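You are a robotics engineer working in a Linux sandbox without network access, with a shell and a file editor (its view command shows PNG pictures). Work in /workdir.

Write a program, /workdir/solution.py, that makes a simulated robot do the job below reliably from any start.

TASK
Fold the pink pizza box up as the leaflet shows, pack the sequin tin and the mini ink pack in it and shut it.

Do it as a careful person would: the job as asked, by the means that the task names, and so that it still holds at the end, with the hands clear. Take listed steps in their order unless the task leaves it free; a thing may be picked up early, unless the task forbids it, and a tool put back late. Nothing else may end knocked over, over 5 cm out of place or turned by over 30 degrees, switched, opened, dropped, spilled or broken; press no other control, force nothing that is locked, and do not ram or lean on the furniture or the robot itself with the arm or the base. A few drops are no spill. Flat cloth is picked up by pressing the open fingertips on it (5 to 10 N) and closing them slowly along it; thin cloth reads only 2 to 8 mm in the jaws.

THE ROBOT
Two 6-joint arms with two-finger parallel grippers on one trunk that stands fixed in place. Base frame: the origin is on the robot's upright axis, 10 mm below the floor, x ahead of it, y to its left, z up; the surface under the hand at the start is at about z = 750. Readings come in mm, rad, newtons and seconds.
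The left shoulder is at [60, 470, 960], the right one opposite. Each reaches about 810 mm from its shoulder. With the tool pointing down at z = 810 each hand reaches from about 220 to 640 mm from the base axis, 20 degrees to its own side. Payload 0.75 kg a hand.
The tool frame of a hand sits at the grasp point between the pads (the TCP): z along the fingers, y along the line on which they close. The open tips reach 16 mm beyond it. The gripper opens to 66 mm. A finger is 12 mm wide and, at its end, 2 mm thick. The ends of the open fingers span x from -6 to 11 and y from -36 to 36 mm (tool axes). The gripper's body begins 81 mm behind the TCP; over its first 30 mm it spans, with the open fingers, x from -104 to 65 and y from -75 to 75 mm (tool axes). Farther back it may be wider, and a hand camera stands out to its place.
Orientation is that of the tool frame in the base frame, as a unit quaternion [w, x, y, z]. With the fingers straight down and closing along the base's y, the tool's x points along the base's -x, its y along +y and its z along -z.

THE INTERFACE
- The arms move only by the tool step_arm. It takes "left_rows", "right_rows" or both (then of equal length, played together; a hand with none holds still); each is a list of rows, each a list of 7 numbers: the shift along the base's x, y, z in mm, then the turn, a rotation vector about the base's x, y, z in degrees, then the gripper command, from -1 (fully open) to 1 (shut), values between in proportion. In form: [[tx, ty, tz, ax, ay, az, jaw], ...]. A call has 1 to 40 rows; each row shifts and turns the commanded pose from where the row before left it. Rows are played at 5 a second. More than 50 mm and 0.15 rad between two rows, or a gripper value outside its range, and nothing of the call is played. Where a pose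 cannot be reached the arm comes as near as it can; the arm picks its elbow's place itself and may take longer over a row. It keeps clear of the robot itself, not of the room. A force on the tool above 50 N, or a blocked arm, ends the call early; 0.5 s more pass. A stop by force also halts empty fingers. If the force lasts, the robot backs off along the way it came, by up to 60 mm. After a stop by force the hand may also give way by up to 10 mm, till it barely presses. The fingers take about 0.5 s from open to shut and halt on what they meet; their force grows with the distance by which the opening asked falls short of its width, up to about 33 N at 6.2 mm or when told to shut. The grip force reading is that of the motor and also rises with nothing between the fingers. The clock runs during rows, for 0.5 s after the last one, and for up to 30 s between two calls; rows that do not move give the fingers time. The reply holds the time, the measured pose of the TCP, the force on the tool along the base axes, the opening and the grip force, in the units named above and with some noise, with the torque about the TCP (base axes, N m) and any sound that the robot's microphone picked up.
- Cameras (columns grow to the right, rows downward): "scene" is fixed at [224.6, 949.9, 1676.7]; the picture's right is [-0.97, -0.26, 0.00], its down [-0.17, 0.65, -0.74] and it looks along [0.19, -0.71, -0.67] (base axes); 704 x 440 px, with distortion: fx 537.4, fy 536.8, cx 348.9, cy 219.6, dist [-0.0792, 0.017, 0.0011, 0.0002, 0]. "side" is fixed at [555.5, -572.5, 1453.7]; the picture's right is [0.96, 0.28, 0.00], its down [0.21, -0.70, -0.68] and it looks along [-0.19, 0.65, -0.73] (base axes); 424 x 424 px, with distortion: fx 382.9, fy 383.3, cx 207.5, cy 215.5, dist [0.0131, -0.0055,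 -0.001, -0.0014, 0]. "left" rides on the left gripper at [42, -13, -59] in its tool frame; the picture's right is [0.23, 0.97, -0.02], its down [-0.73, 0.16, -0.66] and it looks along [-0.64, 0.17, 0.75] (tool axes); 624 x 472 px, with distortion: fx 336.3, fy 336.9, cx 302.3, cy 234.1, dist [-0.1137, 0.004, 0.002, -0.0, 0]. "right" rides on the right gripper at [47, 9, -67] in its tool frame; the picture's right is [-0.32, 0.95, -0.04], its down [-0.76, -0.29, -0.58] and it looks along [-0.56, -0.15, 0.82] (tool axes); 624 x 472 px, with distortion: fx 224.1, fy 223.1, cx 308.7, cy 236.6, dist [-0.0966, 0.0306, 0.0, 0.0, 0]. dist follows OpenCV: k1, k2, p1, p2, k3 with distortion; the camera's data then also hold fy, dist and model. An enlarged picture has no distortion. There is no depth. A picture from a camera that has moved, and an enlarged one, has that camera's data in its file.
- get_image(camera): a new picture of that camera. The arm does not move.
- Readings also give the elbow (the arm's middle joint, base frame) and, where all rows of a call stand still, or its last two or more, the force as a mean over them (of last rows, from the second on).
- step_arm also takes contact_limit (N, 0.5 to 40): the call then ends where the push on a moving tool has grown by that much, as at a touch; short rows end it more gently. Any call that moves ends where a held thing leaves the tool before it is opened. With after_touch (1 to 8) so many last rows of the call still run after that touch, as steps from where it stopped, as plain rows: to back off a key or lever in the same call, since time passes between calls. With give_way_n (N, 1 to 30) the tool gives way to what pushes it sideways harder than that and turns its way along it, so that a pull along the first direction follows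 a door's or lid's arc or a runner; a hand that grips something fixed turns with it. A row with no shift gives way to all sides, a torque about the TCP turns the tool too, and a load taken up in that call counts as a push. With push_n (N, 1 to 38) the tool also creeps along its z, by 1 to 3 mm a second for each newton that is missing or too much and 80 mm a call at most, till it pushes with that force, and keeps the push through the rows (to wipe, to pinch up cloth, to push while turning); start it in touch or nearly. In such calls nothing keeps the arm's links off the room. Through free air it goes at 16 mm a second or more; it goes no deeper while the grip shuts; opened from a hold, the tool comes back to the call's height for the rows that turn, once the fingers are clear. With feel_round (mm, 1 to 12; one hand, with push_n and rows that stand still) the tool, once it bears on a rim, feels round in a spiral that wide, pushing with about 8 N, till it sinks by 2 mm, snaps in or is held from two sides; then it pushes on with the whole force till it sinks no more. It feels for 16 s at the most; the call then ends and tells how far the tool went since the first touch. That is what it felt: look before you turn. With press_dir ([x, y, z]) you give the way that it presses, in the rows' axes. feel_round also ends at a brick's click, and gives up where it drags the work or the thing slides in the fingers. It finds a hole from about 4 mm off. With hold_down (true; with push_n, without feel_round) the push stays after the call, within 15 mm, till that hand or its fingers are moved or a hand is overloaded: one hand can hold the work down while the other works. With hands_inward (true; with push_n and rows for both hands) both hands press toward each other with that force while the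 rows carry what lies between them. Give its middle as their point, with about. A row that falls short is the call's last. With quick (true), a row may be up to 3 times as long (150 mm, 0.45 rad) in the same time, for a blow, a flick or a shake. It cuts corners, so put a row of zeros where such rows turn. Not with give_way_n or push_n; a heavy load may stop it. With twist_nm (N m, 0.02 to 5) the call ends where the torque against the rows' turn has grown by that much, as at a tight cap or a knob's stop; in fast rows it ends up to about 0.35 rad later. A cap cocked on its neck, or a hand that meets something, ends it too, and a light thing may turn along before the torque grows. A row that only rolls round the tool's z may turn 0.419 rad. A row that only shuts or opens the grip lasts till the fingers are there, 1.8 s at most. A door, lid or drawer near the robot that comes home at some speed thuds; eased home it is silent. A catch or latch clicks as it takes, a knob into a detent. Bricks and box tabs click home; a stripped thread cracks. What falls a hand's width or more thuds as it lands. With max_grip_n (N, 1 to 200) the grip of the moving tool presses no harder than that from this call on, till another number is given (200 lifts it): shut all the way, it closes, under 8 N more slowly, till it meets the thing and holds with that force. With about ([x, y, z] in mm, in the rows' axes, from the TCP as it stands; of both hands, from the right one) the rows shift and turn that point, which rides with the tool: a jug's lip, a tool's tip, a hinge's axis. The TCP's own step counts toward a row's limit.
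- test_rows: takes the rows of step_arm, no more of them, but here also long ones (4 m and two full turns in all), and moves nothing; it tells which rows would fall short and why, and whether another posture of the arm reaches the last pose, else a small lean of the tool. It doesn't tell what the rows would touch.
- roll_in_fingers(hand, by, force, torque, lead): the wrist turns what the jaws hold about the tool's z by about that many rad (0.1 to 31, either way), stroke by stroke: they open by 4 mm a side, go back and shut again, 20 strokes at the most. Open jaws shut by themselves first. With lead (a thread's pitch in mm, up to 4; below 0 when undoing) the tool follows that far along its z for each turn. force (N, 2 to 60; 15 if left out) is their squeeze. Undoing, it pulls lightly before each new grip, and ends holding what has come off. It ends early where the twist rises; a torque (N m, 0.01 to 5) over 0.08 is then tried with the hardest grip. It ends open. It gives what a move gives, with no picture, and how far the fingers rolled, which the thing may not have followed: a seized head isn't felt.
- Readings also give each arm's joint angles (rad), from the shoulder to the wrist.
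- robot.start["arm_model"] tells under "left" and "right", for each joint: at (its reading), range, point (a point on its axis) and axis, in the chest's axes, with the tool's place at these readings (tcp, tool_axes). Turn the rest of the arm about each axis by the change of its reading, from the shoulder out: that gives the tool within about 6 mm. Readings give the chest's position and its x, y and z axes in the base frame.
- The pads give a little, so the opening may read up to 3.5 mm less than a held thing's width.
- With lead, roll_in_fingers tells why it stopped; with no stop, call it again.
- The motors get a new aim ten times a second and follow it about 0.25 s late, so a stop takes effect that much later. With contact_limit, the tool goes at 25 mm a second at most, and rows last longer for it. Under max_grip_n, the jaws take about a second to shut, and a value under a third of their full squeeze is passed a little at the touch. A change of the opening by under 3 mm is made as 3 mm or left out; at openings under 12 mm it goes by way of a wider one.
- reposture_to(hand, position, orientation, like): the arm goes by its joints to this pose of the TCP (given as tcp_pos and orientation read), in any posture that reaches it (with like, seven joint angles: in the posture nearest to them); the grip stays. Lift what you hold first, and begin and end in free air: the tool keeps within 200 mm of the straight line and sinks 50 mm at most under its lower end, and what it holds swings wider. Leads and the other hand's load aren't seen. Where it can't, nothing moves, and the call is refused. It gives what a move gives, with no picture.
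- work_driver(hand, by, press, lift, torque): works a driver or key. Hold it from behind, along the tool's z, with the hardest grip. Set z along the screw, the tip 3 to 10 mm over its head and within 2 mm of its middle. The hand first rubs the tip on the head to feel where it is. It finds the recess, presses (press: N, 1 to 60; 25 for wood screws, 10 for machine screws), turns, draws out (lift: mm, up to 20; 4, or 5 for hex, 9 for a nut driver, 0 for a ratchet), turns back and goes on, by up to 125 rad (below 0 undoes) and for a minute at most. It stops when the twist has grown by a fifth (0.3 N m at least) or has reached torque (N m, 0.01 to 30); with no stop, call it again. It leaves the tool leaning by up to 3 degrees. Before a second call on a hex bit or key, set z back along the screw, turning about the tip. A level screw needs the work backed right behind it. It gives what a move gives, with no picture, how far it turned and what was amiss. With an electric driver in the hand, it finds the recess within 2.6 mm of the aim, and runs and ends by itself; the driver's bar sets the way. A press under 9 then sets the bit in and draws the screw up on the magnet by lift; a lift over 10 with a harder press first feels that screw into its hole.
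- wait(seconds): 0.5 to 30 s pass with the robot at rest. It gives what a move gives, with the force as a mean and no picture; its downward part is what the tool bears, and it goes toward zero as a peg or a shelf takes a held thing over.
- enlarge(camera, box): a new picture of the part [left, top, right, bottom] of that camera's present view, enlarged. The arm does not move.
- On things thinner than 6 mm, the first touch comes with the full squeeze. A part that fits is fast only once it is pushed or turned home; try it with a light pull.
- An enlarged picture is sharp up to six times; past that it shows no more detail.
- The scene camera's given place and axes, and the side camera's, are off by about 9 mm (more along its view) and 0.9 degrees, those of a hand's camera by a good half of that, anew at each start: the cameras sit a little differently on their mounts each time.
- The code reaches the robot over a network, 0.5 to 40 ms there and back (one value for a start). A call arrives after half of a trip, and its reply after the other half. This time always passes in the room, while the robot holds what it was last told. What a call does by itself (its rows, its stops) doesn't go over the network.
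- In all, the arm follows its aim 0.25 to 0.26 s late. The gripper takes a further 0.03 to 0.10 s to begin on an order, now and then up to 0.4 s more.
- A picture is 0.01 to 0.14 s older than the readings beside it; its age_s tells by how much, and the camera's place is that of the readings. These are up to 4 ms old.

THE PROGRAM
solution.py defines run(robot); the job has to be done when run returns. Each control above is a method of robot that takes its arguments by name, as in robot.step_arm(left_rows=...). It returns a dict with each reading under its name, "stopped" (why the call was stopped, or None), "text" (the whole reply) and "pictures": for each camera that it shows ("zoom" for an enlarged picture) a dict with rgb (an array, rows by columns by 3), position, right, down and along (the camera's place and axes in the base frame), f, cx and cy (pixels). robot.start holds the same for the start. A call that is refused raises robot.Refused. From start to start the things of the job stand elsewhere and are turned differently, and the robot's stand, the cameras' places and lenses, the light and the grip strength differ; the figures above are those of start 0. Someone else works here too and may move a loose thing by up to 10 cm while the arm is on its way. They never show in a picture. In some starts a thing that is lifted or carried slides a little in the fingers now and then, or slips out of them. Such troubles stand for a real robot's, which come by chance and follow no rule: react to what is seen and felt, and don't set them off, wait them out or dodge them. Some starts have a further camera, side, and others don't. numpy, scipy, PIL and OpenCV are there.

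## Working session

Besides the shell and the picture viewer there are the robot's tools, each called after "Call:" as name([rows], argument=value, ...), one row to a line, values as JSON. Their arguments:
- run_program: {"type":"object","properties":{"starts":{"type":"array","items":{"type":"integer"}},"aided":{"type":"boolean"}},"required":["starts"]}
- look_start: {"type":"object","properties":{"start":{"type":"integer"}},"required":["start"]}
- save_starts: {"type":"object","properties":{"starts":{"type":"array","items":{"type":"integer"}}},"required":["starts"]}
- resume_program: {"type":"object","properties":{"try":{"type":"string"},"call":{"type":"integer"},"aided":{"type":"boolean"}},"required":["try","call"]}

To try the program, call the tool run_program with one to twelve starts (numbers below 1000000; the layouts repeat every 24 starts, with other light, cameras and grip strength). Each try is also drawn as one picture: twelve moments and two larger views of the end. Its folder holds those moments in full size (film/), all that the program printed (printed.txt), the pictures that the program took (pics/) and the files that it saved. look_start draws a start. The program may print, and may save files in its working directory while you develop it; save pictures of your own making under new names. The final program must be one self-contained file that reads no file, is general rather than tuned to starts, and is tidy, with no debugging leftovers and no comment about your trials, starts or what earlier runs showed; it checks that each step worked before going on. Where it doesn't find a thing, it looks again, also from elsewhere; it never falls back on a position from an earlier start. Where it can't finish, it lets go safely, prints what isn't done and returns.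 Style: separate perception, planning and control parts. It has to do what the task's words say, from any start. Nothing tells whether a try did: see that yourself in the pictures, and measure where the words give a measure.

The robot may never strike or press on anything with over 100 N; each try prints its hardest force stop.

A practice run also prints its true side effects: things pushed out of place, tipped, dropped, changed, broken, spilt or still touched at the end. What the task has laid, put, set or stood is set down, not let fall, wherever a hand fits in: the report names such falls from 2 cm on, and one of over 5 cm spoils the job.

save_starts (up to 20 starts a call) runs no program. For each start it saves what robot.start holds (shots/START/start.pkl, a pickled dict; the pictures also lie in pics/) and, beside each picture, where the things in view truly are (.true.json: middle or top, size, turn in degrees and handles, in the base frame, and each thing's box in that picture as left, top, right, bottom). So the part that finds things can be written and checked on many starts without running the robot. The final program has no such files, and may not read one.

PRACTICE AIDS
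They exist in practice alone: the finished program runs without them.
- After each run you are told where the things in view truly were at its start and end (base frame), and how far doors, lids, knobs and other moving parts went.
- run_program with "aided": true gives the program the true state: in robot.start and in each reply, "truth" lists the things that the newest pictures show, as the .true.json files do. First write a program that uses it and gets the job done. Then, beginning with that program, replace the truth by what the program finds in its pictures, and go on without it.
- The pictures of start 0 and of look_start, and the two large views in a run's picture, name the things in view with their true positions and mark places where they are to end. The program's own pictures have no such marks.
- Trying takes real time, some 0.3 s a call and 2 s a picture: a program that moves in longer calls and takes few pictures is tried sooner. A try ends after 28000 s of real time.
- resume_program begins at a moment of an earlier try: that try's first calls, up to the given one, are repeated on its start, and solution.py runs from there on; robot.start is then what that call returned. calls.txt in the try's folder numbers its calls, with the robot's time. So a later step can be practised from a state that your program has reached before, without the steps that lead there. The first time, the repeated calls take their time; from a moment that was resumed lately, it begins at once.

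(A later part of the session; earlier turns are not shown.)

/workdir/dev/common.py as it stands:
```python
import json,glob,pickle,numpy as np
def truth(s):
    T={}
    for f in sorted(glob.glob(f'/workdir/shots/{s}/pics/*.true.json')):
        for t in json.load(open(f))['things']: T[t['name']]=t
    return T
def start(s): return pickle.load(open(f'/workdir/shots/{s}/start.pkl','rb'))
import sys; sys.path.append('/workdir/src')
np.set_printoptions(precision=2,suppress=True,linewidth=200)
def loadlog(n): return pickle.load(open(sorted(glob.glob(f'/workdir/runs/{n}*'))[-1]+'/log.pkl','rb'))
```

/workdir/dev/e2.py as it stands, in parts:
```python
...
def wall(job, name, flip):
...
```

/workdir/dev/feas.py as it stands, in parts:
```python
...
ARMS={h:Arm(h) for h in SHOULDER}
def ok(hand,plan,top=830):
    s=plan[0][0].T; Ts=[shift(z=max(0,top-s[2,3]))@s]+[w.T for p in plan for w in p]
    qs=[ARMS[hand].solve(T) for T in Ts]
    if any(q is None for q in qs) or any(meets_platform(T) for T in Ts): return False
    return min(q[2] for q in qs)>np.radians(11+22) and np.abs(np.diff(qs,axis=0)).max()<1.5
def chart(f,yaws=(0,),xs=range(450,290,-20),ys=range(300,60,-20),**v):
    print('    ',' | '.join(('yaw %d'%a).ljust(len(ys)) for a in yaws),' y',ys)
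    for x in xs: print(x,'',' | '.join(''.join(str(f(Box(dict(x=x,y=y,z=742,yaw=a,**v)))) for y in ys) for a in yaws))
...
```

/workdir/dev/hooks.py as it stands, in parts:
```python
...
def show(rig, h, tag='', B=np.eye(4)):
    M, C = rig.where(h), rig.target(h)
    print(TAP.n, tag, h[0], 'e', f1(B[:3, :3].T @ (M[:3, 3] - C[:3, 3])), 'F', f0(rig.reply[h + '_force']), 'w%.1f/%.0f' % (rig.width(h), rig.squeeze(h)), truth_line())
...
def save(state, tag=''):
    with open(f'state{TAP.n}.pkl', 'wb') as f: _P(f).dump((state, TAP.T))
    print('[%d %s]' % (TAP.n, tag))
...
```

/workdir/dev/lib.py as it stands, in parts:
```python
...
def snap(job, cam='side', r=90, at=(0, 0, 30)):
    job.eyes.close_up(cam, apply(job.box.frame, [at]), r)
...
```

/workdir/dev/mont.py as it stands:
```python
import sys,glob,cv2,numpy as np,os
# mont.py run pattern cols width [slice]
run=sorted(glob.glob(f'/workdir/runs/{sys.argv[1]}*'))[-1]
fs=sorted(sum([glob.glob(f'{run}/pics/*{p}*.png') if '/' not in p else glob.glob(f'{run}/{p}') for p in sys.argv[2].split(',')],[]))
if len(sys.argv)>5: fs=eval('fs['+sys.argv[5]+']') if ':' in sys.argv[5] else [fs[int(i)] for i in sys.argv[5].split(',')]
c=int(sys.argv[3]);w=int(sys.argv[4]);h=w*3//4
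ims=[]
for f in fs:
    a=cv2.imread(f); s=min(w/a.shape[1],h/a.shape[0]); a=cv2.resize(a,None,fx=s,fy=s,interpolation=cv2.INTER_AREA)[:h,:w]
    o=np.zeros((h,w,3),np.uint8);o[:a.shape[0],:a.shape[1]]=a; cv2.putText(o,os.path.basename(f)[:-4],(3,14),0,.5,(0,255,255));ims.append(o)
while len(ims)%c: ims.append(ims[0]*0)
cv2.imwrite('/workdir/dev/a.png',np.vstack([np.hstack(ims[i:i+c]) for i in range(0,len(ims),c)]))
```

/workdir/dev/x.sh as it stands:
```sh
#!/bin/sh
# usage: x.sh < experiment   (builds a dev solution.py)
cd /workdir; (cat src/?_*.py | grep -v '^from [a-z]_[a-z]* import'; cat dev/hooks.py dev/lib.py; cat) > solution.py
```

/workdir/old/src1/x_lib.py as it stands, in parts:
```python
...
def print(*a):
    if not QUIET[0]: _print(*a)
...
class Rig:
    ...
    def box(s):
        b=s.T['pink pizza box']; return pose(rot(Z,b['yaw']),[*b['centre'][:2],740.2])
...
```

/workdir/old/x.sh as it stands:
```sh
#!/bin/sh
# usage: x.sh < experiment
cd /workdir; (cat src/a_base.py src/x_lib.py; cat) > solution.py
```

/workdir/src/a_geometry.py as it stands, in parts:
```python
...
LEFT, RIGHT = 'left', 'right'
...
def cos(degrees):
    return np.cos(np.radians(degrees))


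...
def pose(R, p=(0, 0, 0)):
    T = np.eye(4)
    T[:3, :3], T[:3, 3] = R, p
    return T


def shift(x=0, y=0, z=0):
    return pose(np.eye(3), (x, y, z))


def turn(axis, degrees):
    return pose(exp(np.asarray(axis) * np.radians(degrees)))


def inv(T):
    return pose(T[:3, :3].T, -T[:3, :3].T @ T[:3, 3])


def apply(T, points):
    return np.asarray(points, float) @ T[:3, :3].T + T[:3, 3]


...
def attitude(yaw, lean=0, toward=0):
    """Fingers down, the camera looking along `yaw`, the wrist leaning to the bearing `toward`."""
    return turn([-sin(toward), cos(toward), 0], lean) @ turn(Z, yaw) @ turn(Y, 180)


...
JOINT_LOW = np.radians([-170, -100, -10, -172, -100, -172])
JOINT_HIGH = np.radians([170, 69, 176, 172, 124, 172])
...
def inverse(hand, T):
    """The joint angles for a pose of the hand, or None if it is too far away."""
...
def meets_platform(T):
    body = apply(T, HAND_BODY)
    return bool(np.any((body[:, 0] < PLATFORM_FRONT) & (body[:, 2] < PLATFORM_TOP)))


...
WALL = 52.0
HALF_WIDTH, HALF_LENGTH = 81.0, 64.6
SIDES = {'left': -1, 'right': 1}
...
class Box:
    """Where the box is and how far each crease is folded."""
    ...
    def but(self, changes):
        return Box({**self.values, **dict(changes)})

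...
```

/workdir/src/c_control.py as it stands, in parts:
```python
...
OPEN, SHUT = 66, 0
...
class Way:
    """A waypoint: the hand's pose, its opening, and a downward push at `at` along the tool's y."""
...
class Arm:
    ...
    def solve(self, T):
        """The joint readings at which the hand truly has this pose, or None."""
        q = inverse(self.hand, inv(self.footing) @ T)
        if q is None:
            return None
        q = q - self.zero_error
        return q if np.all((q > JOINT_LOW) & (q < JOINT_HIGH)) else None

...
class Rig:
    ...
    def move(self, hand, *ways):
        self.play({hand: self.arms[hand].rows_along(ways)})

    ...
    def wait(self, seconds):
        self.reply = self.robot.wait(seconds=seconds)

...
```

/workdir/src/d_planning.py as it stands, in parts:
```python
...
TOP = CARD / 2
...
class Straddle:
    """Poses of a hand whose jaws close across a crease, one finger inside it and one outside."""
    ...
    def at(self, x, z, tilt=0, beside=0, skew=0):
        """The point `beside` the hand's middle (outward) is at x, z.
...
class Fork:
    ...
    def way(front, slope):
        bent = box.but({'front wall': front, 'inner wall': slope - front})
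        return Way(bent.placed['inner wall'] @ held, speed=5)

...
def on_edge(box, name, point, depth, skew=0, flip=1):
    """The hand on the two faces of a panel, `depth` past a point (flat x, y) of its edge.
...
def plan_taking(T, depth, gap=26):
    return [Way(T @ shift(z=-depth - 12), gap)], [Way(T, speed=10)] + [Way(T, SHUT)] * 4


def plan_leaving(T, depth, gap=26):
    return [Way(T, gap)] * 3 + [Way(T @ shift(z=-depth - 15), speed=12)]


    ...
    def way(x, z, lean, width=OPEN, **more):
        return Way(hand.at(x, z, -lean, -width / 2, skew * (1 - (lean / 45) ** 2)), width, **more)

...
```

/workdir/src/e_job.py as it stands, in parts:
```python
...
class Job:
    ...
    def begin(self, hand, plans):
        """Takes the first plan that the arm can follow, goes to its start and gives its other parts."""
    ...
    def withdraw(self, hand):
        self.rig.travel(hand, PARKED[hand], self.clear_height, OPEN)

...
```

Call:
resume_program(try="047_start0", call=345, aided=true)

```text
start 0: the program ran to its end; ended at 926 s after 56 calls; force stops 0; side effects: none; picture: runs/050_start0/film.png
truly, at the start (base frame, mm): pink pizza box middle [417.0, 109.0, 750.0], turned -2.0 degrees; sequin tin middle [489.0, -254.0, 766.0], turned -36.0 degrees; pink pizza box inside top [417.0, 110.0, 751.0], turned -2.0 degrees; mini ink pack middle [420.0, -230.0, 766.0], turned -120.0 degrees; pink pizza box left side middle [310.0, 112.0, 750.0], turned to -0.0 degrees (shut 90.0, open 0.0); pink pizza box left back ear middle [314.0, 202.0, 750.0], turned to 0.0 degrees (shut 90.0, open 0.0); small project board middle [444.0, -245.0, 753.0], turned 44.0 degrees; pink pizza box inner wall middle [412.0, -38.0, 750.0], turned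 to 0.0 degrees (shut 90.0, open 0.0); pink pizza box back wall middle [420.0, 199.0, 750.0], turned to -0.0 degrees (shut 90.0, open 0.0); pink pizza box left front ear middle [308.0, 21.0, 750.0], turned to -0.0 degrees (shut 90.0, open 0.0); pink pizza box wall top middle [413.0, -10.0, 750.0], turned to -0.0 degrees (shut 90.0, open 0.0); pink pizza box left lid wing middle [326.0, 293.0, 750.0], turned to 0.0 degrees (shut 90.0, open 0.0); pink pizza box front wall middle [414.0, 18.0, 750.0], turned to -0.0 degrees (shut 90.0, open 0.0); pink pizza box lid middle [423.0, 286.0, 750.0], turned to 0.0 degrees (shut 90.0, open 0.0); pink pizza box right side middle [524.0, 105.0, 750.0], turned to -0.0 degrees (shut 90.0, open 0.0); pink pizza box right back ear middle [527.0, 195.0, 750.0], turned to 0.0 degrees (shut 90.0, open 0.0)
truly, at the end (base frame, mm): pink pizza box middle [368.0, 122.0, 751.0], turned 8.0 degrees; sequin tin middle [489.0, -254.0, 766.0], turned -36.0 degrees; pink pizza box inside top [368.0, 123.0, 752.0], turned 8.0 degrees; mini ink pack middle [420.0, -230.0, 766.0], turned -120.0 degrees; small project board middle [444.0, -245.0, 753.0], turned 44.0 degrees; pink pizza box lid middle [343.0, 298.0, 751.0], turned to -0.1 degrees (shut 90.0, open 0.0); pink pizza box lid flap middle [332.0, 380.0, 751.0], turned to 0.1 degrees (shut 90.0, open 0.0); purple dotty washi roll middle [315.0, -468.0, 756.0], turned -100.0 degrees; pink pizza box right lid wing middle [439.0, 315.0, 751.0], turned to 0.6 degrees (shut 90.0, open 0.0); pink pizza box right back ear middle [412.0, 193.0, 776.0], turned to 87.0 degrees (shut 90.0, open 0.0); pink pizza box left back ear middle [306.0, 178.0, 777.0], turned to 87.4 degrees (shut 90.0,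 open 0.0); pink pizza box left lid wing middle [247.0, 288.0, 751.0], turned to 0.5 degrees (shut 90.0, open 0.0); pink pizza box back wall middle [356.0, 212.0, 751.0], turned to 0.1 degrees (shut 90.0, open 0.0); teal dotty washi roll middle [418.0, -487.0, 756.0], turned -139.0 degrees; pink pizza box right side middle [448.0, 134.0, 777.0], turned to 90.7 degrees (shut 90.0, open 0.0); pink pizza box left side middle [288.0, 111.0, 777.0], turned to 89.2 degrees (shut 90.0, open 0.0)
truly, parts that move: pink pizza box left side turns from 90 (shut) to 0 (open) degrees: -0 at the start, -0 to 89.2 on the way, 89.2 at the end; pink pizza box left back ear turns from 90 (shut) to 0 (open) degrees: 0 at the start, 0 to 87.4 on the way, 87.4 at the end; pink pizza box inner wall turns from 90 (shut) to 0 (open) degrees: 0 at the start, 0 to 128.8 on the way, 91 at the end; pink pizza box back wall turns from 90 (shut) to 0 (open) degrees: -0 at the start, -0.2 to 0.3 on the way, 0.1 at the end; pink pizza box left front ear turns from 90 (shut) to 0 (open) degrees: -0 at the start, -0 to 95 on the way, 89.6 at the end; pink pizza box wall top turns from 90 (shut) to 0 (open) degrees: -0 at the start, -0 to 89.7 on the way, 88.2 at the end; pink pizza box left lid wing turns from 90 (shut) to 0 (open) degrees: 0 at the start, 0 to 0.5 on the way, 0.5 at the end; pink pizza box front wall turns from 90 (shut) to 0 (open) degrees: -0 at the start, -0 to 91.1 on the way, 89.5 at the end
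348 hold l e 2.1 -1.1 3.7 F 10 -5 16 w0.9/32 box 367 121 750 8 0 FW33 IW7 LS80 LFE87 LBE87 RS91 RFE88 RBE87
351  r e 0.7 1.6 0.2 F -7 -10 3 w47.8/0 box 367 121 750 8 0 FW83 WT5 IW14 LS80 LFE88 LBE87 RS91 RFE90 RBE87
354  r e 0.0 1.5 0.7 F -5 -11 5 w58.5/0 box 367 121 750 8 0 FW90 WT13 IW29 LS80 LFE92 LBE87 RS91 RFE90 RBE87
357  r e -1.4 0.9 3.0 F 3 1 -5 w64.3/0 box 367 121 750 8 0 FW90 WT25 IW41 LS81 LFE95 LBE87 RS91 RFE90 RBE87
360  r e -0.1 0.5 1.5 F -5 -15 6 w64.1/0 box 366 121 750 8 0 FW91 WT19 IW73 LS82 LFE95 LBE87 RS91 RFE107 RBE87
363  r e -0.3 -1.1 -2.8 F -5 -14 4 w64.4/0 box 366 121 750 8 0 FW90 WT21 IW98 LS84 LFE91 LBE87 RS91 RFE90 RBE87
366  r e -1.4 -1.2 0.7 F -5 -13 4 w64.4/1 box 366 121 750 8 0 FW90 WT23 IW111 LS85 LFE90 LBE87 RS91 RFE90 RBE87
369  r e -0.3 -0.7 -0.8 F 4 19 -4 w64.8/1 box 366 120 750 8 0 FW90 WT34 IW122 LS87 LFE90 LBE87 RS91 RFE90 RBE87
375 narrow r e -0.1 0.4 0.7 F -6 -16 3 w29.8/1 box 367 120 751 8 0 FW90 WT28 IW126 LS88 LFE90 LBE87 RS91 RFE90 RBE87
377  r e 1.3 0.2 -0.0 F -2 -2 -5 w6.0/5 box 367 122 751 8 0 FW90 WT53 IW126 LS88 LFE90 LBE87 RS92 RFE90 RBE87
378 off r e 2.0 0.6 -0.0 F -2 -2 -5 w6.0/6 box 368 121 751 8 0 FW90 WT54 IW125 LS88 LFE90 LBE87 RS92 RFE90 RBE87
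[378 ]
382 above l e 0.6 0.1 0.2 F -11 8 3 w0.0/25 box 368 121 751 8 0 FW90 WT55 IW125 LS88 LFE90 LBE87 RS92 RFE90 RBE87
385 F5 l e 1.1 0.4 1.9 F 6 -4 9 w0.0/26 box 368 121 751 8 0 FW90 WT55 IW124 LS88 LFE90 LBE87 RS92 RFE90 RBE87
386 F10 l e -1.0 0.3 -0.7 F 7 -3 12 w0.0/26 box 368 121 751 8 0 FW90 WT55 IW124 LS88 LFE90 LBE87 RS92 RFE90 RBE87
387 F15 l e -1.1 0.2 -1.1 F 10 -4 18 w0.0/26 box 368 121 751 8 0 FW90 WT59 IW120 LS88 LFE90 LBE87 RS91 RFE90 RBE87
388 F20 l e -1.4 0.7 -1.4 F 6 -4 25 w0.0/26 box 368 121 751 8 0 FW90 WT73 IW108 LS89 LFE90 LBE87 RS91 RFE90 RBE87
389 F25 l e -2.5 0.2 -3.4 F 8 -4 29 w0.0/26 box 368 121 751 8 0 FW90 WT86 IW94 LS89 LFE90 LBE87 RS91 RFE90 RBE87
390 heard click, click
390 F30 l e -3.8 -0.2 -4.6 F 0 0 35 w0.0/26 box 368 121 751 8 0 FW90 WT88 IW93 LS89 LFE90 LBE87 RS91 RFE90 RBE87
391 F35 l e -4.6 -0.3 -5.6 F 5 -2 40 w0.0/26 box 368 121 750 8 0 FW90 WT89 IW91 LS89 LFE90 LBE87 RS91 RFE90 RBE87
    box 368 122 751 8 0 FW90 WT88 IW91 LS89 LFE90 LBE87 RS91 RFE90 RBE87
[401 ]
```

```bash
cd /workdir
ls runs/00[1-6]*/pics | head -60; python dev/mont.py 050 zoom,left 3 420 1:7
```

```text
runs/003_start16/pics:
000_left.json
000_left.png
000_right.json
000_right.png
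000_scene.json
000_scene.png
000_side.json
000_side.png
001_zoom.json
001_zoom.png
002_zoom.json
002_zoom.png
003_zoom.json
003_zoom.png
004_zoom.json
004_zoom.png
005_zoom.json
005_zoom.png
006_zoom.json
006_zoom.png
007_zoom.json
007_zoom.png
008_zoom.json
008_zoom.png
009_zoom.json
009_zoom.png

runs/004_start17/pics:
000_left.json
000_left.png
000_right.json
000_right.png
000_scene.json
000_scene.png
000_side.json
000_side.png
017_left.json
017_left.png
019_zoom.json
019_zoom.png
021_left.json
021_left.png
022_side.json
022_side.png
023_scene.json
023_scene.png

runs/005_start7/pics:
000_left.json
000_left.png
000_right.json
000_right.png
000_scene.json
000_scene.png
000_side.json
000_side.png
002_left.json
002_left.png
004_left.json
```

View /workdir/dev/a.png

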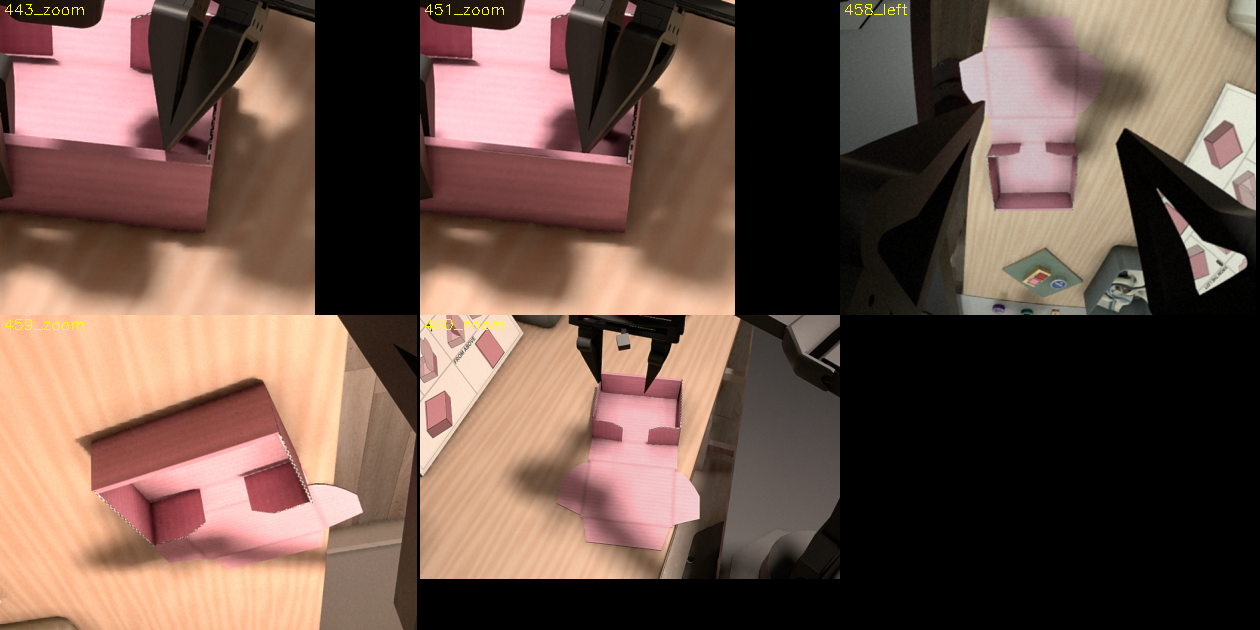

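```bash
cd /workdir && python dev/mont.py 004 017_left,019_zoom 2 640
```

```text
(no output)
```

View /workdir/dev/a.png

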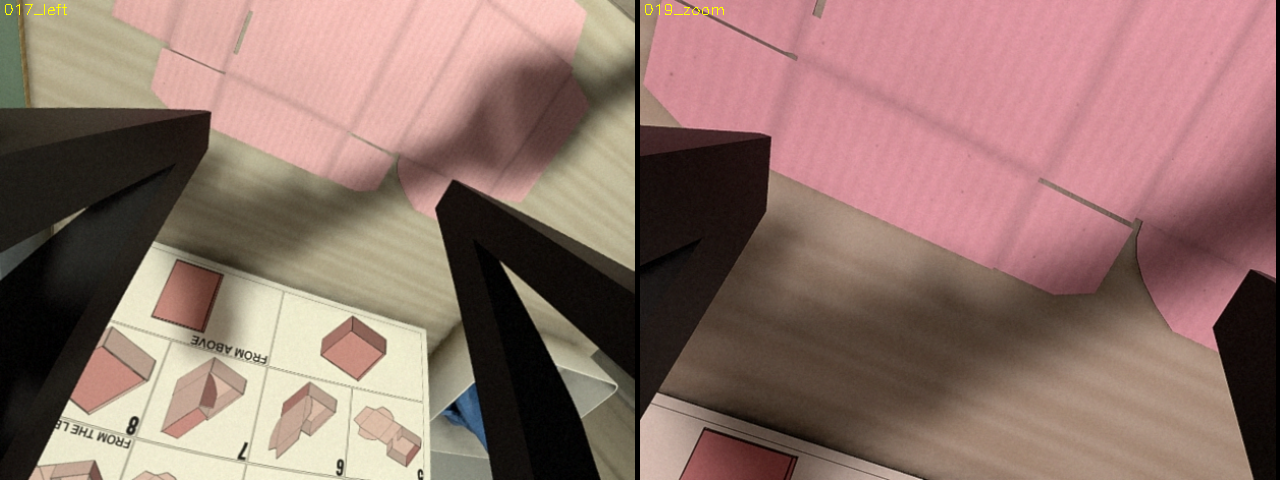

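```bash
cd /workdir && python dev/mont.py 003 zoom 3 400 0:3; python - <<'E'
import sys; sys.path.append('/workdir/dev')
from common import *
T=truth(0)
for n in T:
    if 'lid' in n or 'inside' in n or 'goal' in n or 'tin' in n or 'ink' in n.split() or 'board' in n: print({k:v for k,v in T[n].items() if k!='box'})
E
```

```text
{'name': 'sequin tin', 'centre': [489.0, -254.0, 766.0], 'size': [49.0, 49.0, 17.0], 'yaw': -36.0, 'tilt': 0, 'foot_top_z': [757.0, 774.0]}
{'name': 'pink pizza box inside', 'top': [417.0, 110.0, 751.0], 'size': [136.0, 96.0], 'yaw': -2.0}
{'name': 'mini ink pack', 'centre': [420.0, -230.0, 766.0], 'size': [80.0, 44.0, 17.0], 'yaw': -120.0, 'tilt': 0, 'foot_top_z': [757.0, 774.0]}
{'name': 'small project board', 'centre': [444.0, -245.0, 753.0], 'size': [156.0, 201.0, 8.0], 'yaw': 44.0, 'tilt': 0, 'foot_top_z': [749.0, 757.0]}
{'name': 'pink pizza box left lid wing', 'centre': [326.0, 293.0, 750.0], 'handles': [[309.0, 306.0, 750.0]], 'moves': 'turns', 'axis': [0.03, 1.0, 0.0], 'pivot': [346.0, 289.0, 750.0], 'now': 0.0, 'shut_open': [90.0, 0.0]}
{'name': 'pink pizza box lid', 'centre': [423.0, 286.0, 750.0], 'moves': 'turns', 'axis': [1.0, -0.03, 0.0], 'pivot': [421.0, 225.0, 750.0], 'now': 0.0, 'shut_open': [90.0, 0.0]}
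```

View /workdir/dev/a.png

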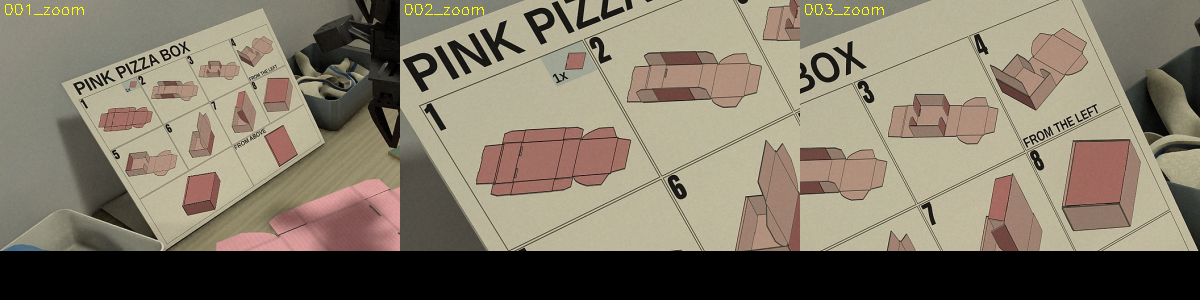

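```bash
cd /workdir && cat >> src/d_planning.py <<'E'


def tipped(box, angle):
    """The motion that tips the tray over its back edge."""
    edge = box.frame @ shift(y=HALF_LENGTH)
    return edge @ turn(X, -angle) @ inv(edge)


def plan_tipping(box, goal, yaw, peak=91):
    """Takes the tray by its front wall to its goal, and tips it up against the back wall lying on the table."""
    held = shift(0, 2.4 - HALF_LENGTH, WALL - 26) @ attitude(yaw)
    start, end = box.frame @ held, goal.frame @ held
    carry = [Way(shift(z=3) @ start), Way(shift(z=3) @ end, speed=12, spin=4)]
    tip = [Way(tipped(goal, a) @ end, push=3) for a in np.linspace(0, peak, 19)]
    back = [Way(way.T) for way in tip[::-1]]
    return (*plan_taking(start, 26), carry + tip, back + plan_leaving(end, 26))


def plan_pinning(box, push=16):
    """Both fingers, lying low, hold the tray down by the top of its front wall."""
    T = box.frame @ shift(0, 6 - HALF_LENGTH, WALL + 6) @ attitude(90, 55, -90)
    return [Way(shift(z=12) @ T, 50)], [Way(T, speed=3)] + [Way(T, push=push)] * 2


def plan_wing(box, side, peak, flip, skew=70, depth=18):
    """Takes a wing by its front corner, the fingers nearly along its crease, and turns it."""
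    name, s = side + ' lid wing', SIDES[side]

    def holding(angle):
        return on_edge(box.but({name: angle}), name, (s * 116, 219), depth, s * skew, flip)

    fold = [Way(holding(a), spin=8) for a in np.linspace(box[name], peak, 21)]
    back = [Way(holding(a), spin=8) for a in np.linspace(peak, 0.6 * peak, 9)]
    return (*plan_taking(fold[0].T, depth), fold, back + plan_leaving(back[-1].T, depth))


def plan_flap(box, peak, flip, low=15, depth=24):
    """Takes the lid's flap by its end, tips the box back by it, and bends it against the table."""
    slope = box['back wall'] + box['lid']

    def holding(angle, share):
        T = on_edge(box.but({'lid flap': angle}), 'lid flap', (0, 282.7), depth, 0, flip)
        return tipped(box, share * (slope - low)) @ T

    first = box['lid flap']
    fold = [Way(holding(first + t * (peak - first), t)) for t in np.linspace(0, 1, 16)]
    back = [Way(holding(peak * (0.55 + 0.45 * t), t)) for t in np.linspace(1, 0, 10)]
    return (*plan_taking(fold[0].T, depth), fold, back + plan_leaving(back[-1].T, depth))
E
cd dev && python -c "
from feas import *
tray={'left side':90,'right side':90,'front wall':90,'wall top':90,'inner wall':90,**{s+e+' ear':90 for s in('left ','right ') for e in ('front','back')}}
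up={**tray,'back wall':50}
kw=dict(yaws=(-20,-10,0,10),xs=range(410,310,-30),ys=range(200,20,-20))
def ch(n,f,v): print(n); chart(lambda b:f(b) or '.',**kw,**v)
ch('tip',lambda b:ok(LEFT,plan_tipping(b,b,0))+2*ok(LEFT,plan_tipping(b,b,180)),tray)
ch('pin',lambda b:1*ok(RIGHT,plan_pinning(b)),up)
for s in SIDES: ch(s,lambda b:ok(LEFT,plan_wing(b,s,155,1),950)+2*ok(LEFT,plan_wing(b,s,155,-1),950),up)
ch('flap',lambda b:ok(LEFT,plan_flap(b,110,1),950)+2*ok(LEFT,plan_flap(b,110,-1),950),up)
b=Box(dict(x=368,y=120,z=742,yaw=0,**up))
for s in SIDES:
  for f in (1,-1):
    p=plan_wing(b,s,155,f); print(s,f,p[2][0].T[:3,0],p[2][0].T[:3,2]); print(np.degrees([inverse(LEFT,w.T) for w in p[2][::5]]).round())
"
```

```text
tip
     yaw -20   | yaw -10   | yaw 0     | yaw 10     y range(200, 20, -20)
410  11111111. | 11111111. | 11111111. | 1111111..
380  111111111 | 111111111 | 111111111 | 11111111.
350  111111111 | 111111111 | 111111111 | 111111111
320  111111111 | 111111111 | 111111111 | 111111111
pin
     yaw -20   | yaw -10   | yaw 0     | yaw 10     y range(200, 20, -20)
410  111111111 | 111111111 | 111111111 | 111111111
380  111111111 | 111111111 | 111111111 | 111111111
350  111111111 | 111111111 | 111111111 | 111111111
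320  111111111 | 111111111 | 111111111 | 111111111
left
     yaw -20   | yaw -10   | yaw 0     | yaw 10     y range(200, 20, -20)
410  222222222 | 222222222 | 222222222 | 2222.....
380  222222222 | 222222222 | 22222222. | 222......
350  222222222 | 222222222 | 2222222.. | .2....111
320  222222222 | 222222222 | 22222.... | ..1111111
right
     yaw -20   | yaw -10   | yaw 0     | yaw 10     y range(200, 20, -20)
410  ......... | ......... | .....2222 | 1...22222
380  ......... | 1........ | 11....222 | 11..22222
350  ......... | 111.....2 | 1111..222 | 111.22222
320  1111..... | 11111...2 | 11111..22 | 111122222
flap
     yaw -20   | yaw -10   | yaw 0     | yaw 10     y range(200, 20, -20)
410  222222222 | 222222222 | 222222222 | 222222222
380  222222222 | 222222222 | 222222222 | 222222222
350  222222222 | 222222222 | 222222222 | 222222222
320  222222222 | 222222222 | 222222222 | 222222222
left 1 [0.94 0.22 0.26] [ 0.34 -0.6  -0.72]
[[ -28.  -12.  163. -114.   24. -107.]
 [ -39.  -14.  151.  -38.   17.  131.]
 [ -35.   -6.  137.  -24.   36.   84.]
 [ -27.    4.  126.  -30.   53.   59.]
 [ -17.   13.  121.  -39.   63.   38.]]
left -1 [-0.94 -0.22 -0.26] [ 0.34 -0.6  -0.72]
[[ -28.  -12.  163. -114.   24.   73.]
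 [ -39.  -14.  151.  -38.   17.  -49.]
 [ -35.   -6.  137.  -24.   36.  -96.]
 [ -27.    4.  126.  -30.   53. -121.]
 [ -17.   13.  121.  -39.   63. -142.]]
right 1 [ 0.94 -0.22 -0.26] [-0.34 -0.6  -0.72]
[[  -8.   40.   81.  -41.   82. -166.]
 [ -14.   33.   83.  -30.   76. -139.]
 [ -20.   23.   96.  -24.   61. -109.]
 [ -22.   12.  113.  -26.   40.  -71.]
 [ -19.    8.  129.  -58.   25.   -1.]]
right -1 [-0.94  0.22  0.26] [-0.34 -0.6  -0.72]
[[ -8.  40.  81. -41.  82.  14.]
 [-14.  33.  83. -30.  76.  41.]
 [-20.  23.  96. -24.  61.  71.]
 [-22.  12. 113. -26.  40. 109.]
 [-19.   8. 129. -58.  25. 179.]]
```

```bash
cd /workdir && sed -i 's/for a in np.linspace(box\[name\], peak, 21)\]/for a in np.linspace(box[name] + 15, peak, 21)]/' src/d_planning.py && cat >> src/d_planning.py <<'E'


def plan_closing(box, flip, lever=52):
    """One finger pushes the lid up and over; the other comes to stand behind the back wall."""
    hand = Straddle(box, 'back wall', flip)

    def way(wall, lid, lean=None, off=TOP):
        x, _, z = apply(inv(hand.hinge) @ box.but({'back wall': wall, 'lid': lid}).placed['lid'],
                        (0, HALF_LENGTH + WALL + lever, -off))
        if lean is None:
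            lean = np.degrees(np.arccos(max(cos(60), (2 - x) / 65)))
        width = np.interp(wall, (60, 90), (30, OPEN))
        return Way(hand.at(x, z, -lean, -width / 2), width, speed=5)

    wall, lid = box['back wall'], box['lid']
    ready = way(wall, lid, 66, 12)
    up = [way(a, lid, np.interp(a, (wall, 90), (66, 60))) for a in np.linspace(wall, 90, 8)]
    over = [way(90, a) for a in np.linspace(lid, 60, 13)]
    down = [way(90, a) for a in np.linspace(60, 77, 8)]
    home = [way(90, a) for a in np.linspace(77, 90, 5)]
    return [Way(ready.T @ shift(z=-75), ready.jaw)], [ready] + up + over, down, home, [Way(home[-1].T @ shift(z=-50))]


def plan_tucking(box, lever=22, bend=122):
    """The fingertips push the lid's flap in and follow it down into the tray."""
    def way(lid, flap, off=0):
        panel = box.but({'back wall': 90, 'lid': lid, 'lid flap': flap}).placed['lid flap']
        point = apply(panel, (0, 238.6 + lever, -TOP - 2 - off))
        return Way(pose((box.frame @ attitude(90, 55, -90))[:3, :3], point), 50, speed=5)

    first = box['lid flap']
    push = [way(60, a) for a in np.linspace(first, bend, 10)]
    down = [way(a, bend) for a in np.linspace(60, 77, 8)]
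    return [way(60, first, 15)], push, down, [Way(down[-1].T @ shift(z=-30))]
E
cat > dev/e3.py <<'E'
RESUME=('050',401)
def main(robot):
    job = begin(robot); rig = job.rig
    goal = job.box.but({'x': 355, 'y': 135, 'yaw': 0})
    take, tip, back = job.begin(LEFT, [plan_tipping(job.box, goal, 0)]); rig.move(LEFT, *take)
    for i in range(0, len(tip), 7): rig.move(LEFT, *tip[i:i + 7]); show(rig, LEFT, 'tip')
    rig.wait(10); snap(job, 'scene', 200, (0, 100, 50)); rig.move(LEFT, *back); job.look(); save(job, 'tipped')
    pin, = job.begin(RIGHT, [plan_pinning(job.box)]); rig.move(RIGHT, *pin); show(rig, RIGHT, 'pin')
    for side, flip in (('right', 1), ('left', -1)):
        take, fold, back = job.begin(LEFT, [plan_wing(job.box, side, 152, f) for f in (flip, -flip)])
        rig.move(LEFT, *take); show(rig, LEFT, 'take')
        for i in range(0, len(fold), 7): rig.move(LEFT, *fold[i:i + 7]); show(rig, LEFT, 'wing')
        rig.wait(10); snap(job, 'side', 130, (0, 130, 100)); rig.move(LEFT, *back); job.look(); save(job, 'wing')
    job.withdraw(RIGHT)
    take, fold, back = job.begin(LEFT, [plan_flap(job.box, 110, -1)])
    rig.move(LEFT, *take); show(rig, LEFT, 'take')
    for i in range(0, len(fold), 4): rig.move(LEFT, *fold[i:i + 4]); show(rig, LEFT, 'flap')
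    rig.wait(5); snap(job, 'scene', 200, (0, 100, 50)); rig.move(LEFT, *back); job.look(); save(job, 'flap')
E
dev/x.sh < dev/e3.py
```

```text
(no output)
```

Call:
resume_program(try="050_start0", call=401, aided=true)

```text
start 0: the program crashed; ended at 1010 s after 33 calls; force stops 0; side effects: none; picture: runs/051_start0/film.png
truly, at the start (base frame, mm): pink pizza box middle [417.0, 109.0, 750.0], turned -2.0 degrees; sequin tin middle [489.0, -254.0, 766.0], turned -36.0 degrees; pink pizza box inside top [417.0, 110.0, 751.0], turned -2.0 degrees; mini ink pack middle [420.0, -230.0, 766.0], turned -120.0 degrees; pink pizza box left side middle [310.0, 112.0, 750.0], turned to -0.0 degrees (shut 90.0, open 0.0); pink pizza box left back ear middle [314.0, 202.0, 750.0], turned to 0.0 degrees (shut 90.0, open 0.0); small project board middle [444.0, -245.0, 753.0], turned 44.0 degrees; pink pizza box inner wall middle [412.0, -38.0, 750.0], turned to 0.0 degrees (shut 90.0, open 0.0); pink pizza box back wall middle [420.0, 199.0, 750.0], turned to -0.0 degrees (shut 90.0, open 0.0); pink pizza box left front ear middle [308.0, 21.0, 750.0], turned to -0.0 degrees (shut 90.0, open 0.0); pink pizza box wall top middle [413.0, -10.0, 750.0], turned to -0.0 degrees (shut 90.0, open 0.0); pink pizza box left lid wing middle [326.0, 293.0, 750.0], turned to 0.0 degrees (shut 90.0, open 0.0); pink pizza box front wall middle [414.0, 18.0, 750.0], turned to -0.0 degrees (shut 90.0, open 0.0); pink pizza box lid middle [423.0, 286.0, 750.0], turned to 0.0 degrees (shut 90.0, open 0.0); pink pizza box right side middle [524.0, 105.0, 750.0], turned to -0.0 degrees (shut 90.0, open 0.0); pink pizza box right back ear middle [527.0, 195.0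, 750.0], turned to 0.0 degrees (shut 90.0, open 0.0)
truly, at the end (base frame, mm): pink pizza box middle [355.0, 136.0, 750.0], turned 1.0 degrees; sequin tin middle [489.0, -254.0, 766.0], turned -36.0 degrees; pink pizza box inside top [355.0, 137.0, 751.0], turned 1.0 degrees; mini ink pack middle [420.0, -230.0, 766.0], turned -120.0 degrees; pink pizza box front wall middle [356.0, 71.0, 777.0], turned to 89.5 degrees (shut 90.0, open 0.0); pink pizza box inner wall middle [356.0, 76.0, 777.0], turned to 94.1 degrees (shut 90.0, open 0.0); pink pizza box wall top middle [356.0, 73.0, 803.0], turned to 85.1 degrees (shut 90.0, open 0.0); pink pizza box left front ear middle [304.0, 72.0, 777.0], turned to 89.6 degrees (shut 90.0, open 0.0); pink pizza box right front ear middle [408.0, 75.0, 776.0], turned to 89.6 degrees (shut 90.0, open 0.0); pink pizza box left side middle [273.0, 134.0, 777.0], turned to 89.2 degrees (shut 90.0, open 0.0); pink pizza box right side middle [435.0, 138.0, 777.0], turned to 90.6 degrees (shut 90.0, open 0.0); pink pizza box left back ear middle [300.0, 198.0, 777.0], turned to 86.6 degrees (shut 90.0, open 0.0); pink pizza box right back ear middle [406.0, 200.0, 776.0], turned to 87.6 degrees (shut 90.0, open 0.0); pink pizza box back wall middle [353.0, 221.0, 766.0], turned to 36.3 degrees (shut 90.0, open 0.0); pink pizza box lid flap middle [350.0, 359.0, 866.0], turned to -0.2 degrees (shut 90.0, open 0.0); pink pizza box lid middle [351.0, 292.0, 817.0], turned to -0.3 degrees (shut 90.0, open 0.0)
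truly, parts that move: pink pizza box left side turns from 90 (shut) to 0 (open) degrees: -0 at the start, -0 to 89.2 on the way, 89.2 at the end; pink pizza box left back ear turns from 90 (shut) to 0 (open) degrees: 0 at the start, 0 to 89.5 on the way, 86.6 at the end; pink pizza box inner wall turns from 90 (shut) to 0 (open) degrees: 0 at the start, 0 to 128.8 on the way, 94.1 at the end; pink pizza box back wall turns from 90 (shut) to 0 (open) degrees: -0 at the start, -0.2 to 88.8 on the way, 36.3 at the end; pink pizza box left front ear turns from 90 (shut) to 0 (open) degrees: -0 at the start, -0 to 95 on the way, 89.6 at the end; pink pizza box wall top turns from 90 (shut) to 0 (open) degrees: -0 at the start, -0 to 89.7 on the way, 85.1 at the end; pink pizza box left lid wing turns from 90 (shut) to 0 (open) degrees: 0 at the start, 0 to 0.5 on the way, 0.5 at the end; pink pizza box front wall turns from 90 (shut) to 0 (open) degrees: -0 at the start, -0 to 91.1 on the way, 89.5 at the end
405 tip l e -0.0 2.0 -4.3 F 10 -10 -3 w5.4/33 box 354 147 771 0 17 FW90 WT88 IW92 BW16 LS89 LFE90 LBE87 RS91 RFE90 RBE87
406 tip l e -0.4 -0.0 -1.5 F 2 -0 6 w5.4/33 box 353 169 803 -1 53 FW90 WT89 IW92 BW53 LS89 LFE90 LBE87 RS91 RFE90 RBE88
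407 tip l e 1.9 -0.4 1.7 F -8 2 10 w5.6/33 box 353 206 815 0 88 FW90 WT89 IW92 BW88 LS89 LFE90 LBE90 RS91 RFE90 RBE90
    box 352 139 750 1 0 FW90 WT85 IW94 BW37 LS89 LFE90 LBE87 RS91 RFE90 RBE88
[416 tipped]
419 pin r e -0.5 -5.1 -7.9 F 3 2 15 w49.6/1 box 352 139 750 0 0 FW90 WT85 IW94 BW37 LS89 LFE90 LBE87 RS91 RFE90 RBE88
422 take l e 0.2 -0.1 0.4 F 2 0 4 w0.9/33 box 350 137 753 0 1 FW90 WT85 IW94 BW37 L2 LS89 LFE90 LBE87 RS91 RFE90 RBE88 RLW14
423 wing l e 0.1 -0.4 -0.3 F 13 -2 -4 w0.9/32 box 349 138 752 0 1 FW90 WT85 IW94 BW37 L3 LS89 LFE90 LBE87 RS91 RFE90 RBE88 RLW55
424 wing l e 0.3 -0.4 0.2 F 10 -1 -3 w0.9/33 box 350 138 751 0 0 FW90 WT85 IW94 BW34 L3 LS89 LFE90 LBE87 RS91 RFE90 RBE88 RLW103
425 wing l e -0.6 1.3 0.5 F 1 -0 6 w0.9/33 box 348 137 769 -2 12 FW90 WT85 IW94 BW34 L14 LF-15 LS89 LFE90 LBE87 RS91 RFE90 RBE88 RLW146
    box 355 136 750 1 0 FW90 WT85 IW94 BW36 LS89 LFE90 LBE87 RS91 RFE90 RBE88 RLW88
[434 wing]
Traceback (most recent call last):
  File "solution.py", line 1238, in run
    try: main(TAP)
         ~~~~^^^^^
  File "solution.py", line 1274, in main
    take, fold, back = job.begin(LEFT, [plan_wing(job.box, side, 152, f) for f in (flip, -flip)])
                       ~~~~~~~~~^^^^^^^^^^^^^^^^^^^^^^^^^^^^^^^^^^^^^^^^^^^^^^^^^^^^^^^^^^^^^^^^^
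  File "solution.py", line 1105, in begin
    raise Trouble(f'the {hand} arm cannot reach its work')
<run_path>.Trouble: the left arm cannot reach its work
```

```bash
cd /workdir && ls runs/051*/pics | grep png | tr '\n' ' '; python dev/mont.py 051 zoom,left 3 420 1,2,4,5,6,8
```

```text
461_zoom.png 470_zoom.png 475_zoom.png 476_zoom.png 477_zoom.png 489_zoom.png 494_zoom.png 495_zoom.png 496_zoom.png 
```

View /workdir/dev/a.png

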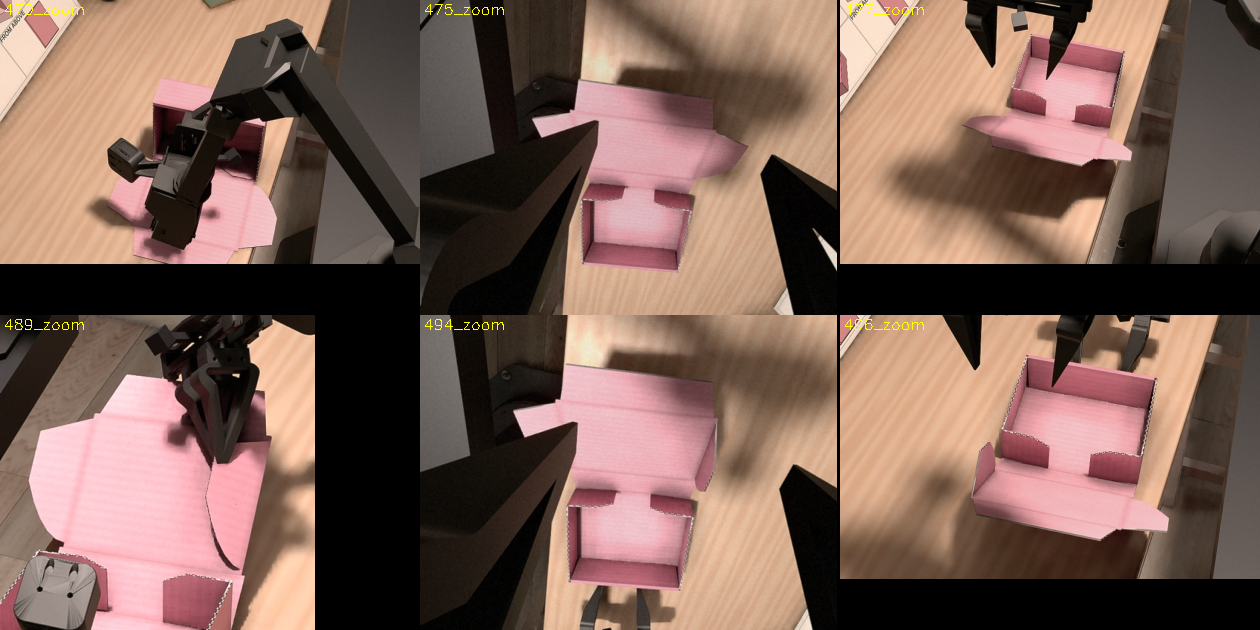

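```bash
cd /workdir && sed -i 's/shift(0, 6 - HALF_LENGTH, WALL + 6) @ attitude(90, 55, -90)/shift(0, 17 - HALF_LENGTH, WALL + 6) @ attitude(90, 55, -90)/' src/d_planning.py && cat >> dev/feas.py <<'E'
tray={'left side':90,'right side':90,'front wall':90,'wall top':90,'inner wall':90,**{s+e+' ear':90 for s in('left ','right ') for e in ('front','back')}}
def why(hand,p): return [''.join('P' if meets_platform(w.T) else '.' if ARMS[hand].solve(w.T) is not None else 'F' if inverse(hand,w.T) is None else str(int(np.argmax((inverse(hand,w.T)<JOINT_LOW)|(inverse(hand,w.T)>JOINT_HIGH)))) for w in part) for part in p]
E
cd dev && python -c "
from feas import *
kw=dict(yaws=(-30,-20,-10,0,10),xs=range(410,310,-30),ys=range(160,20,-20))
def ch(n,f,v): print(n); chart(lambda b:f(b) or '.',**kw,**v)
for bw in (30,42):
  up={**tray,'back wall':bw,'lid flap':0}
  for s in SIDES: ch(s+str(bw),lambda b:ok(LEFT,plan_wing(b,s,155,1),920)+2*ok(LEFT,plan_wing(b,s,155,-1),920),up)
  ch('flap',lambda b:ok(LEFT,plan_flap(b,110,1),920)+2*ok(LEFT,plan_flap(b,110,-1),920),up)
b=Box(dict(x=355,y=135,z=742,yaw=0,**{**tray,'back wall':37}))
for s in SIDES:
  for f in (1,-1):
    p=plan_wing(b,s,155,f); print(s,f,why(LEFT,p)); print(np.degrees([inverse(LEFT,w.T) for w in p[0]+p[2][::5]]).round())
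"
```

```text
left30
     yaw -30 | yaw -20 | yaw -10 | yaw 0   | yaw 10   y range(160, 20, -20)
410  2222222 | 2222222 | 2222222 | 2222222 | .......
380  2222222 | 2222222 | 2222222 | 2222222 | .......
350  2222222 | 2222222 | 2222222 | ....... | .......
320  2222222 | 2222222 | ....... | ....... | .......
right30
     yaw -30 | yaw -20 | yaw -10 | yaw 0   | yaw 10   y range(160, 20, -20)
410  ....... | ....... | ....... | 1111111 | 1111111
380  ....... | ....... | 1111111 | 1111111 | 1111111
350  ....... | ....... | 1111111 | 1111111 | 1111111
320  ....... | 1111111 | 1111111 | 1111111 | 1111111
flap
     yaw -30 | yaw -20 | yaw -10 | yaw 0   | yaw 10   y range(160, 20, -20)
410  2222222 | 2222222 | 2222222 | 2222222 | 2222222
380  2222222 | 2222222 | 2222222 | 2222222 | 2222222
350  2222222 | 2222222 | 2222222 | 2222222 | 2222222
320  2222222 | 2222222 | 2222222 | 2222222 | 2222222
left42
     yaw -30 | yaw -20 | yaw -10 | yaw 0   | yaw 10   y range(160, 20, -20)
410  2222222 | 2222222 | 2222222 | 2222222 | 222....
380  2222222 | 2222222 | 2222222 | 2222222 | 22.....
350  2222222 | 2222222 | 2222222 | 222222. | .....11
320  2222222 | 2222222 | 2222222 | 2222... | ..11111
right42
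     yaw -30 | yaw -20 | yaw -10 | yaw 0   | yaw 10   y range(160, 20, -20)
410  ....... | ....... | ....... | 1111111 | 1111111
380  ....... | ....... | 1111111 | 1111111 | 1111111
350  ....... | 1...... | 1111111 | 1111111 | 1111111
320  ....... | 1111111 | 1111111 | 1111111 | 1111111
flap
     yaw -30 | yaw -20 | yaw -10 | yaw 0   | yaw 10   y range(160, 20, -20)
410  2222222 | 2222222 | 2222222 | 2222222 | 2222222
380  2222222 | 2222222 | 2222222 | 2222222 | 2222222
350  2222222 | 2222222 | 2222222 | 2222222 | 2222222
320  2222222 | 2222222 | 2222222 | 2222222 | 2222222
left 1 ['.', 'PPPPP', 'PP...5...............', '.............']
[[   3.  -13.  171.  -92.   46. -118.]
 [  -7.   -2.  169. -113.   45. -104.]
 [ -18.  -12.  160.  -80.   30.  178.]
 [ -17.   -6.  147.  -53.   40.  120.]
 [ -11.    5.  136.  -47.   54.   87.]
 [  -5.   17.  128.  -49.   66.   63.]]
left -1 ['.', 'PPPPP', 'PP...................', '.............']
[[   3.  -13.  171.  -92.   46.   62.]
 [  -7.   -2.  169. -113.   45.   76.]
 [ -18.  -12.  160.  -80.   30.   -2.]
 [ -17.   -6.  147.  -53.   40.  -60.]
 [ -11.    5.  136.  -47.   54.  -93.]
 [  -5.   17.  128.  -49.   66. -117.]]
right 1 ['.', '.....', '.....................', '.............']
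[[   1.   39.   85.  -44.   86. -139.]
 [  -2.   40.   88.  -46.   82. -138.]
 [  -6.   30.   96.  -41.   70. -110.]
 [  -9.   19.  110.  -42.   55.  -77.]
 [ -10.   12.  125.  -57.   40.  -30.]
 [  -5.   12.  137.  -87.   39.   37.]]
right -1 ['.', '.....', '.................5...', '..5..........']
[[   1.   39.   85.  -44.   86.   41.]
 [  -2.   40.   88.  -46.   82.   42.]
 [  -6.   30.   96.  -41.   70.   70.]
 [  -9.   19.  110.  -42.   55.  103.]
 [ -10.   12.  125.  -57.   40.  150.]
 [  -5.   12.  137.  -87.   39. -143.]]
```

```bash
cd /workdir/dev && cat top.py && python top.py; python -c "
from common import *
import collections
c=collections.Counter(n for s in range(24) for n in truth(s) if 'pizza' not in n); print(c)"
```

```text
from common import *
from b_perception import *
out=[]
for s in range(24):
    T=truth(s); st=start(s); z=T['pink pizza box']['centre'][2]
    xs,ys=np.meshgrid(np.arange(800,50,-3.),np.arange(750,-600,-3.),indexing='ij'); P=np.stack([xs,ys,0*xs+z],-1)
    im=np.zeros(xs.shape+(3,),np.uint8)
    for c in ('side','scene'):
        if c not in st['pictures']: continue
        v=View(c,st['pictures'][c],st); uv=v.project(v.seat,P); m=np.all((uv>1)&(uv<v.size-2),-1); a=sample(v.rgb,uv)
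        m&=(a.mean(2)>60)|(im.mean(2)<60); im[m]=a[m]
    px=lambda x,y:(int((750-y)/3),int((800-x)/3))
    for sg in(1,-1): cv2.circle(im,px(60,470*sg),197,(0,255,255),1)
    cv2.line(im,px(170,600),px(170,-600),(255,0,0),1)
    b=Box(dict(x=410,y=110,z=z,yaw=0))
    for n in PANELS: cv2.polylines(im,[np.array([px(*p[:2]) for p in b.corners(n)])],True,(0,0,255))
    cv2.putText(im,str(s),(3,18),0,.6,(255,255,0),2); out.append(im)
cv2.imwrite('/workdir/dev/a.png',np.vstack([np.hstack(out[i:i+4]) for i in range(0,24,4)])[:,:,::-1])
Counter({'sequin tin': 24, 'mini ink pack': 24, 'small project board': 22, 'teal dotty washi roll': 3, 'tea towel': 2, 'grey tub': 2, 'iron stand base': 1, 'brass tube': 1, 'pink dotty washi roll': 1, 'purple dotty washi roll': 1})
```

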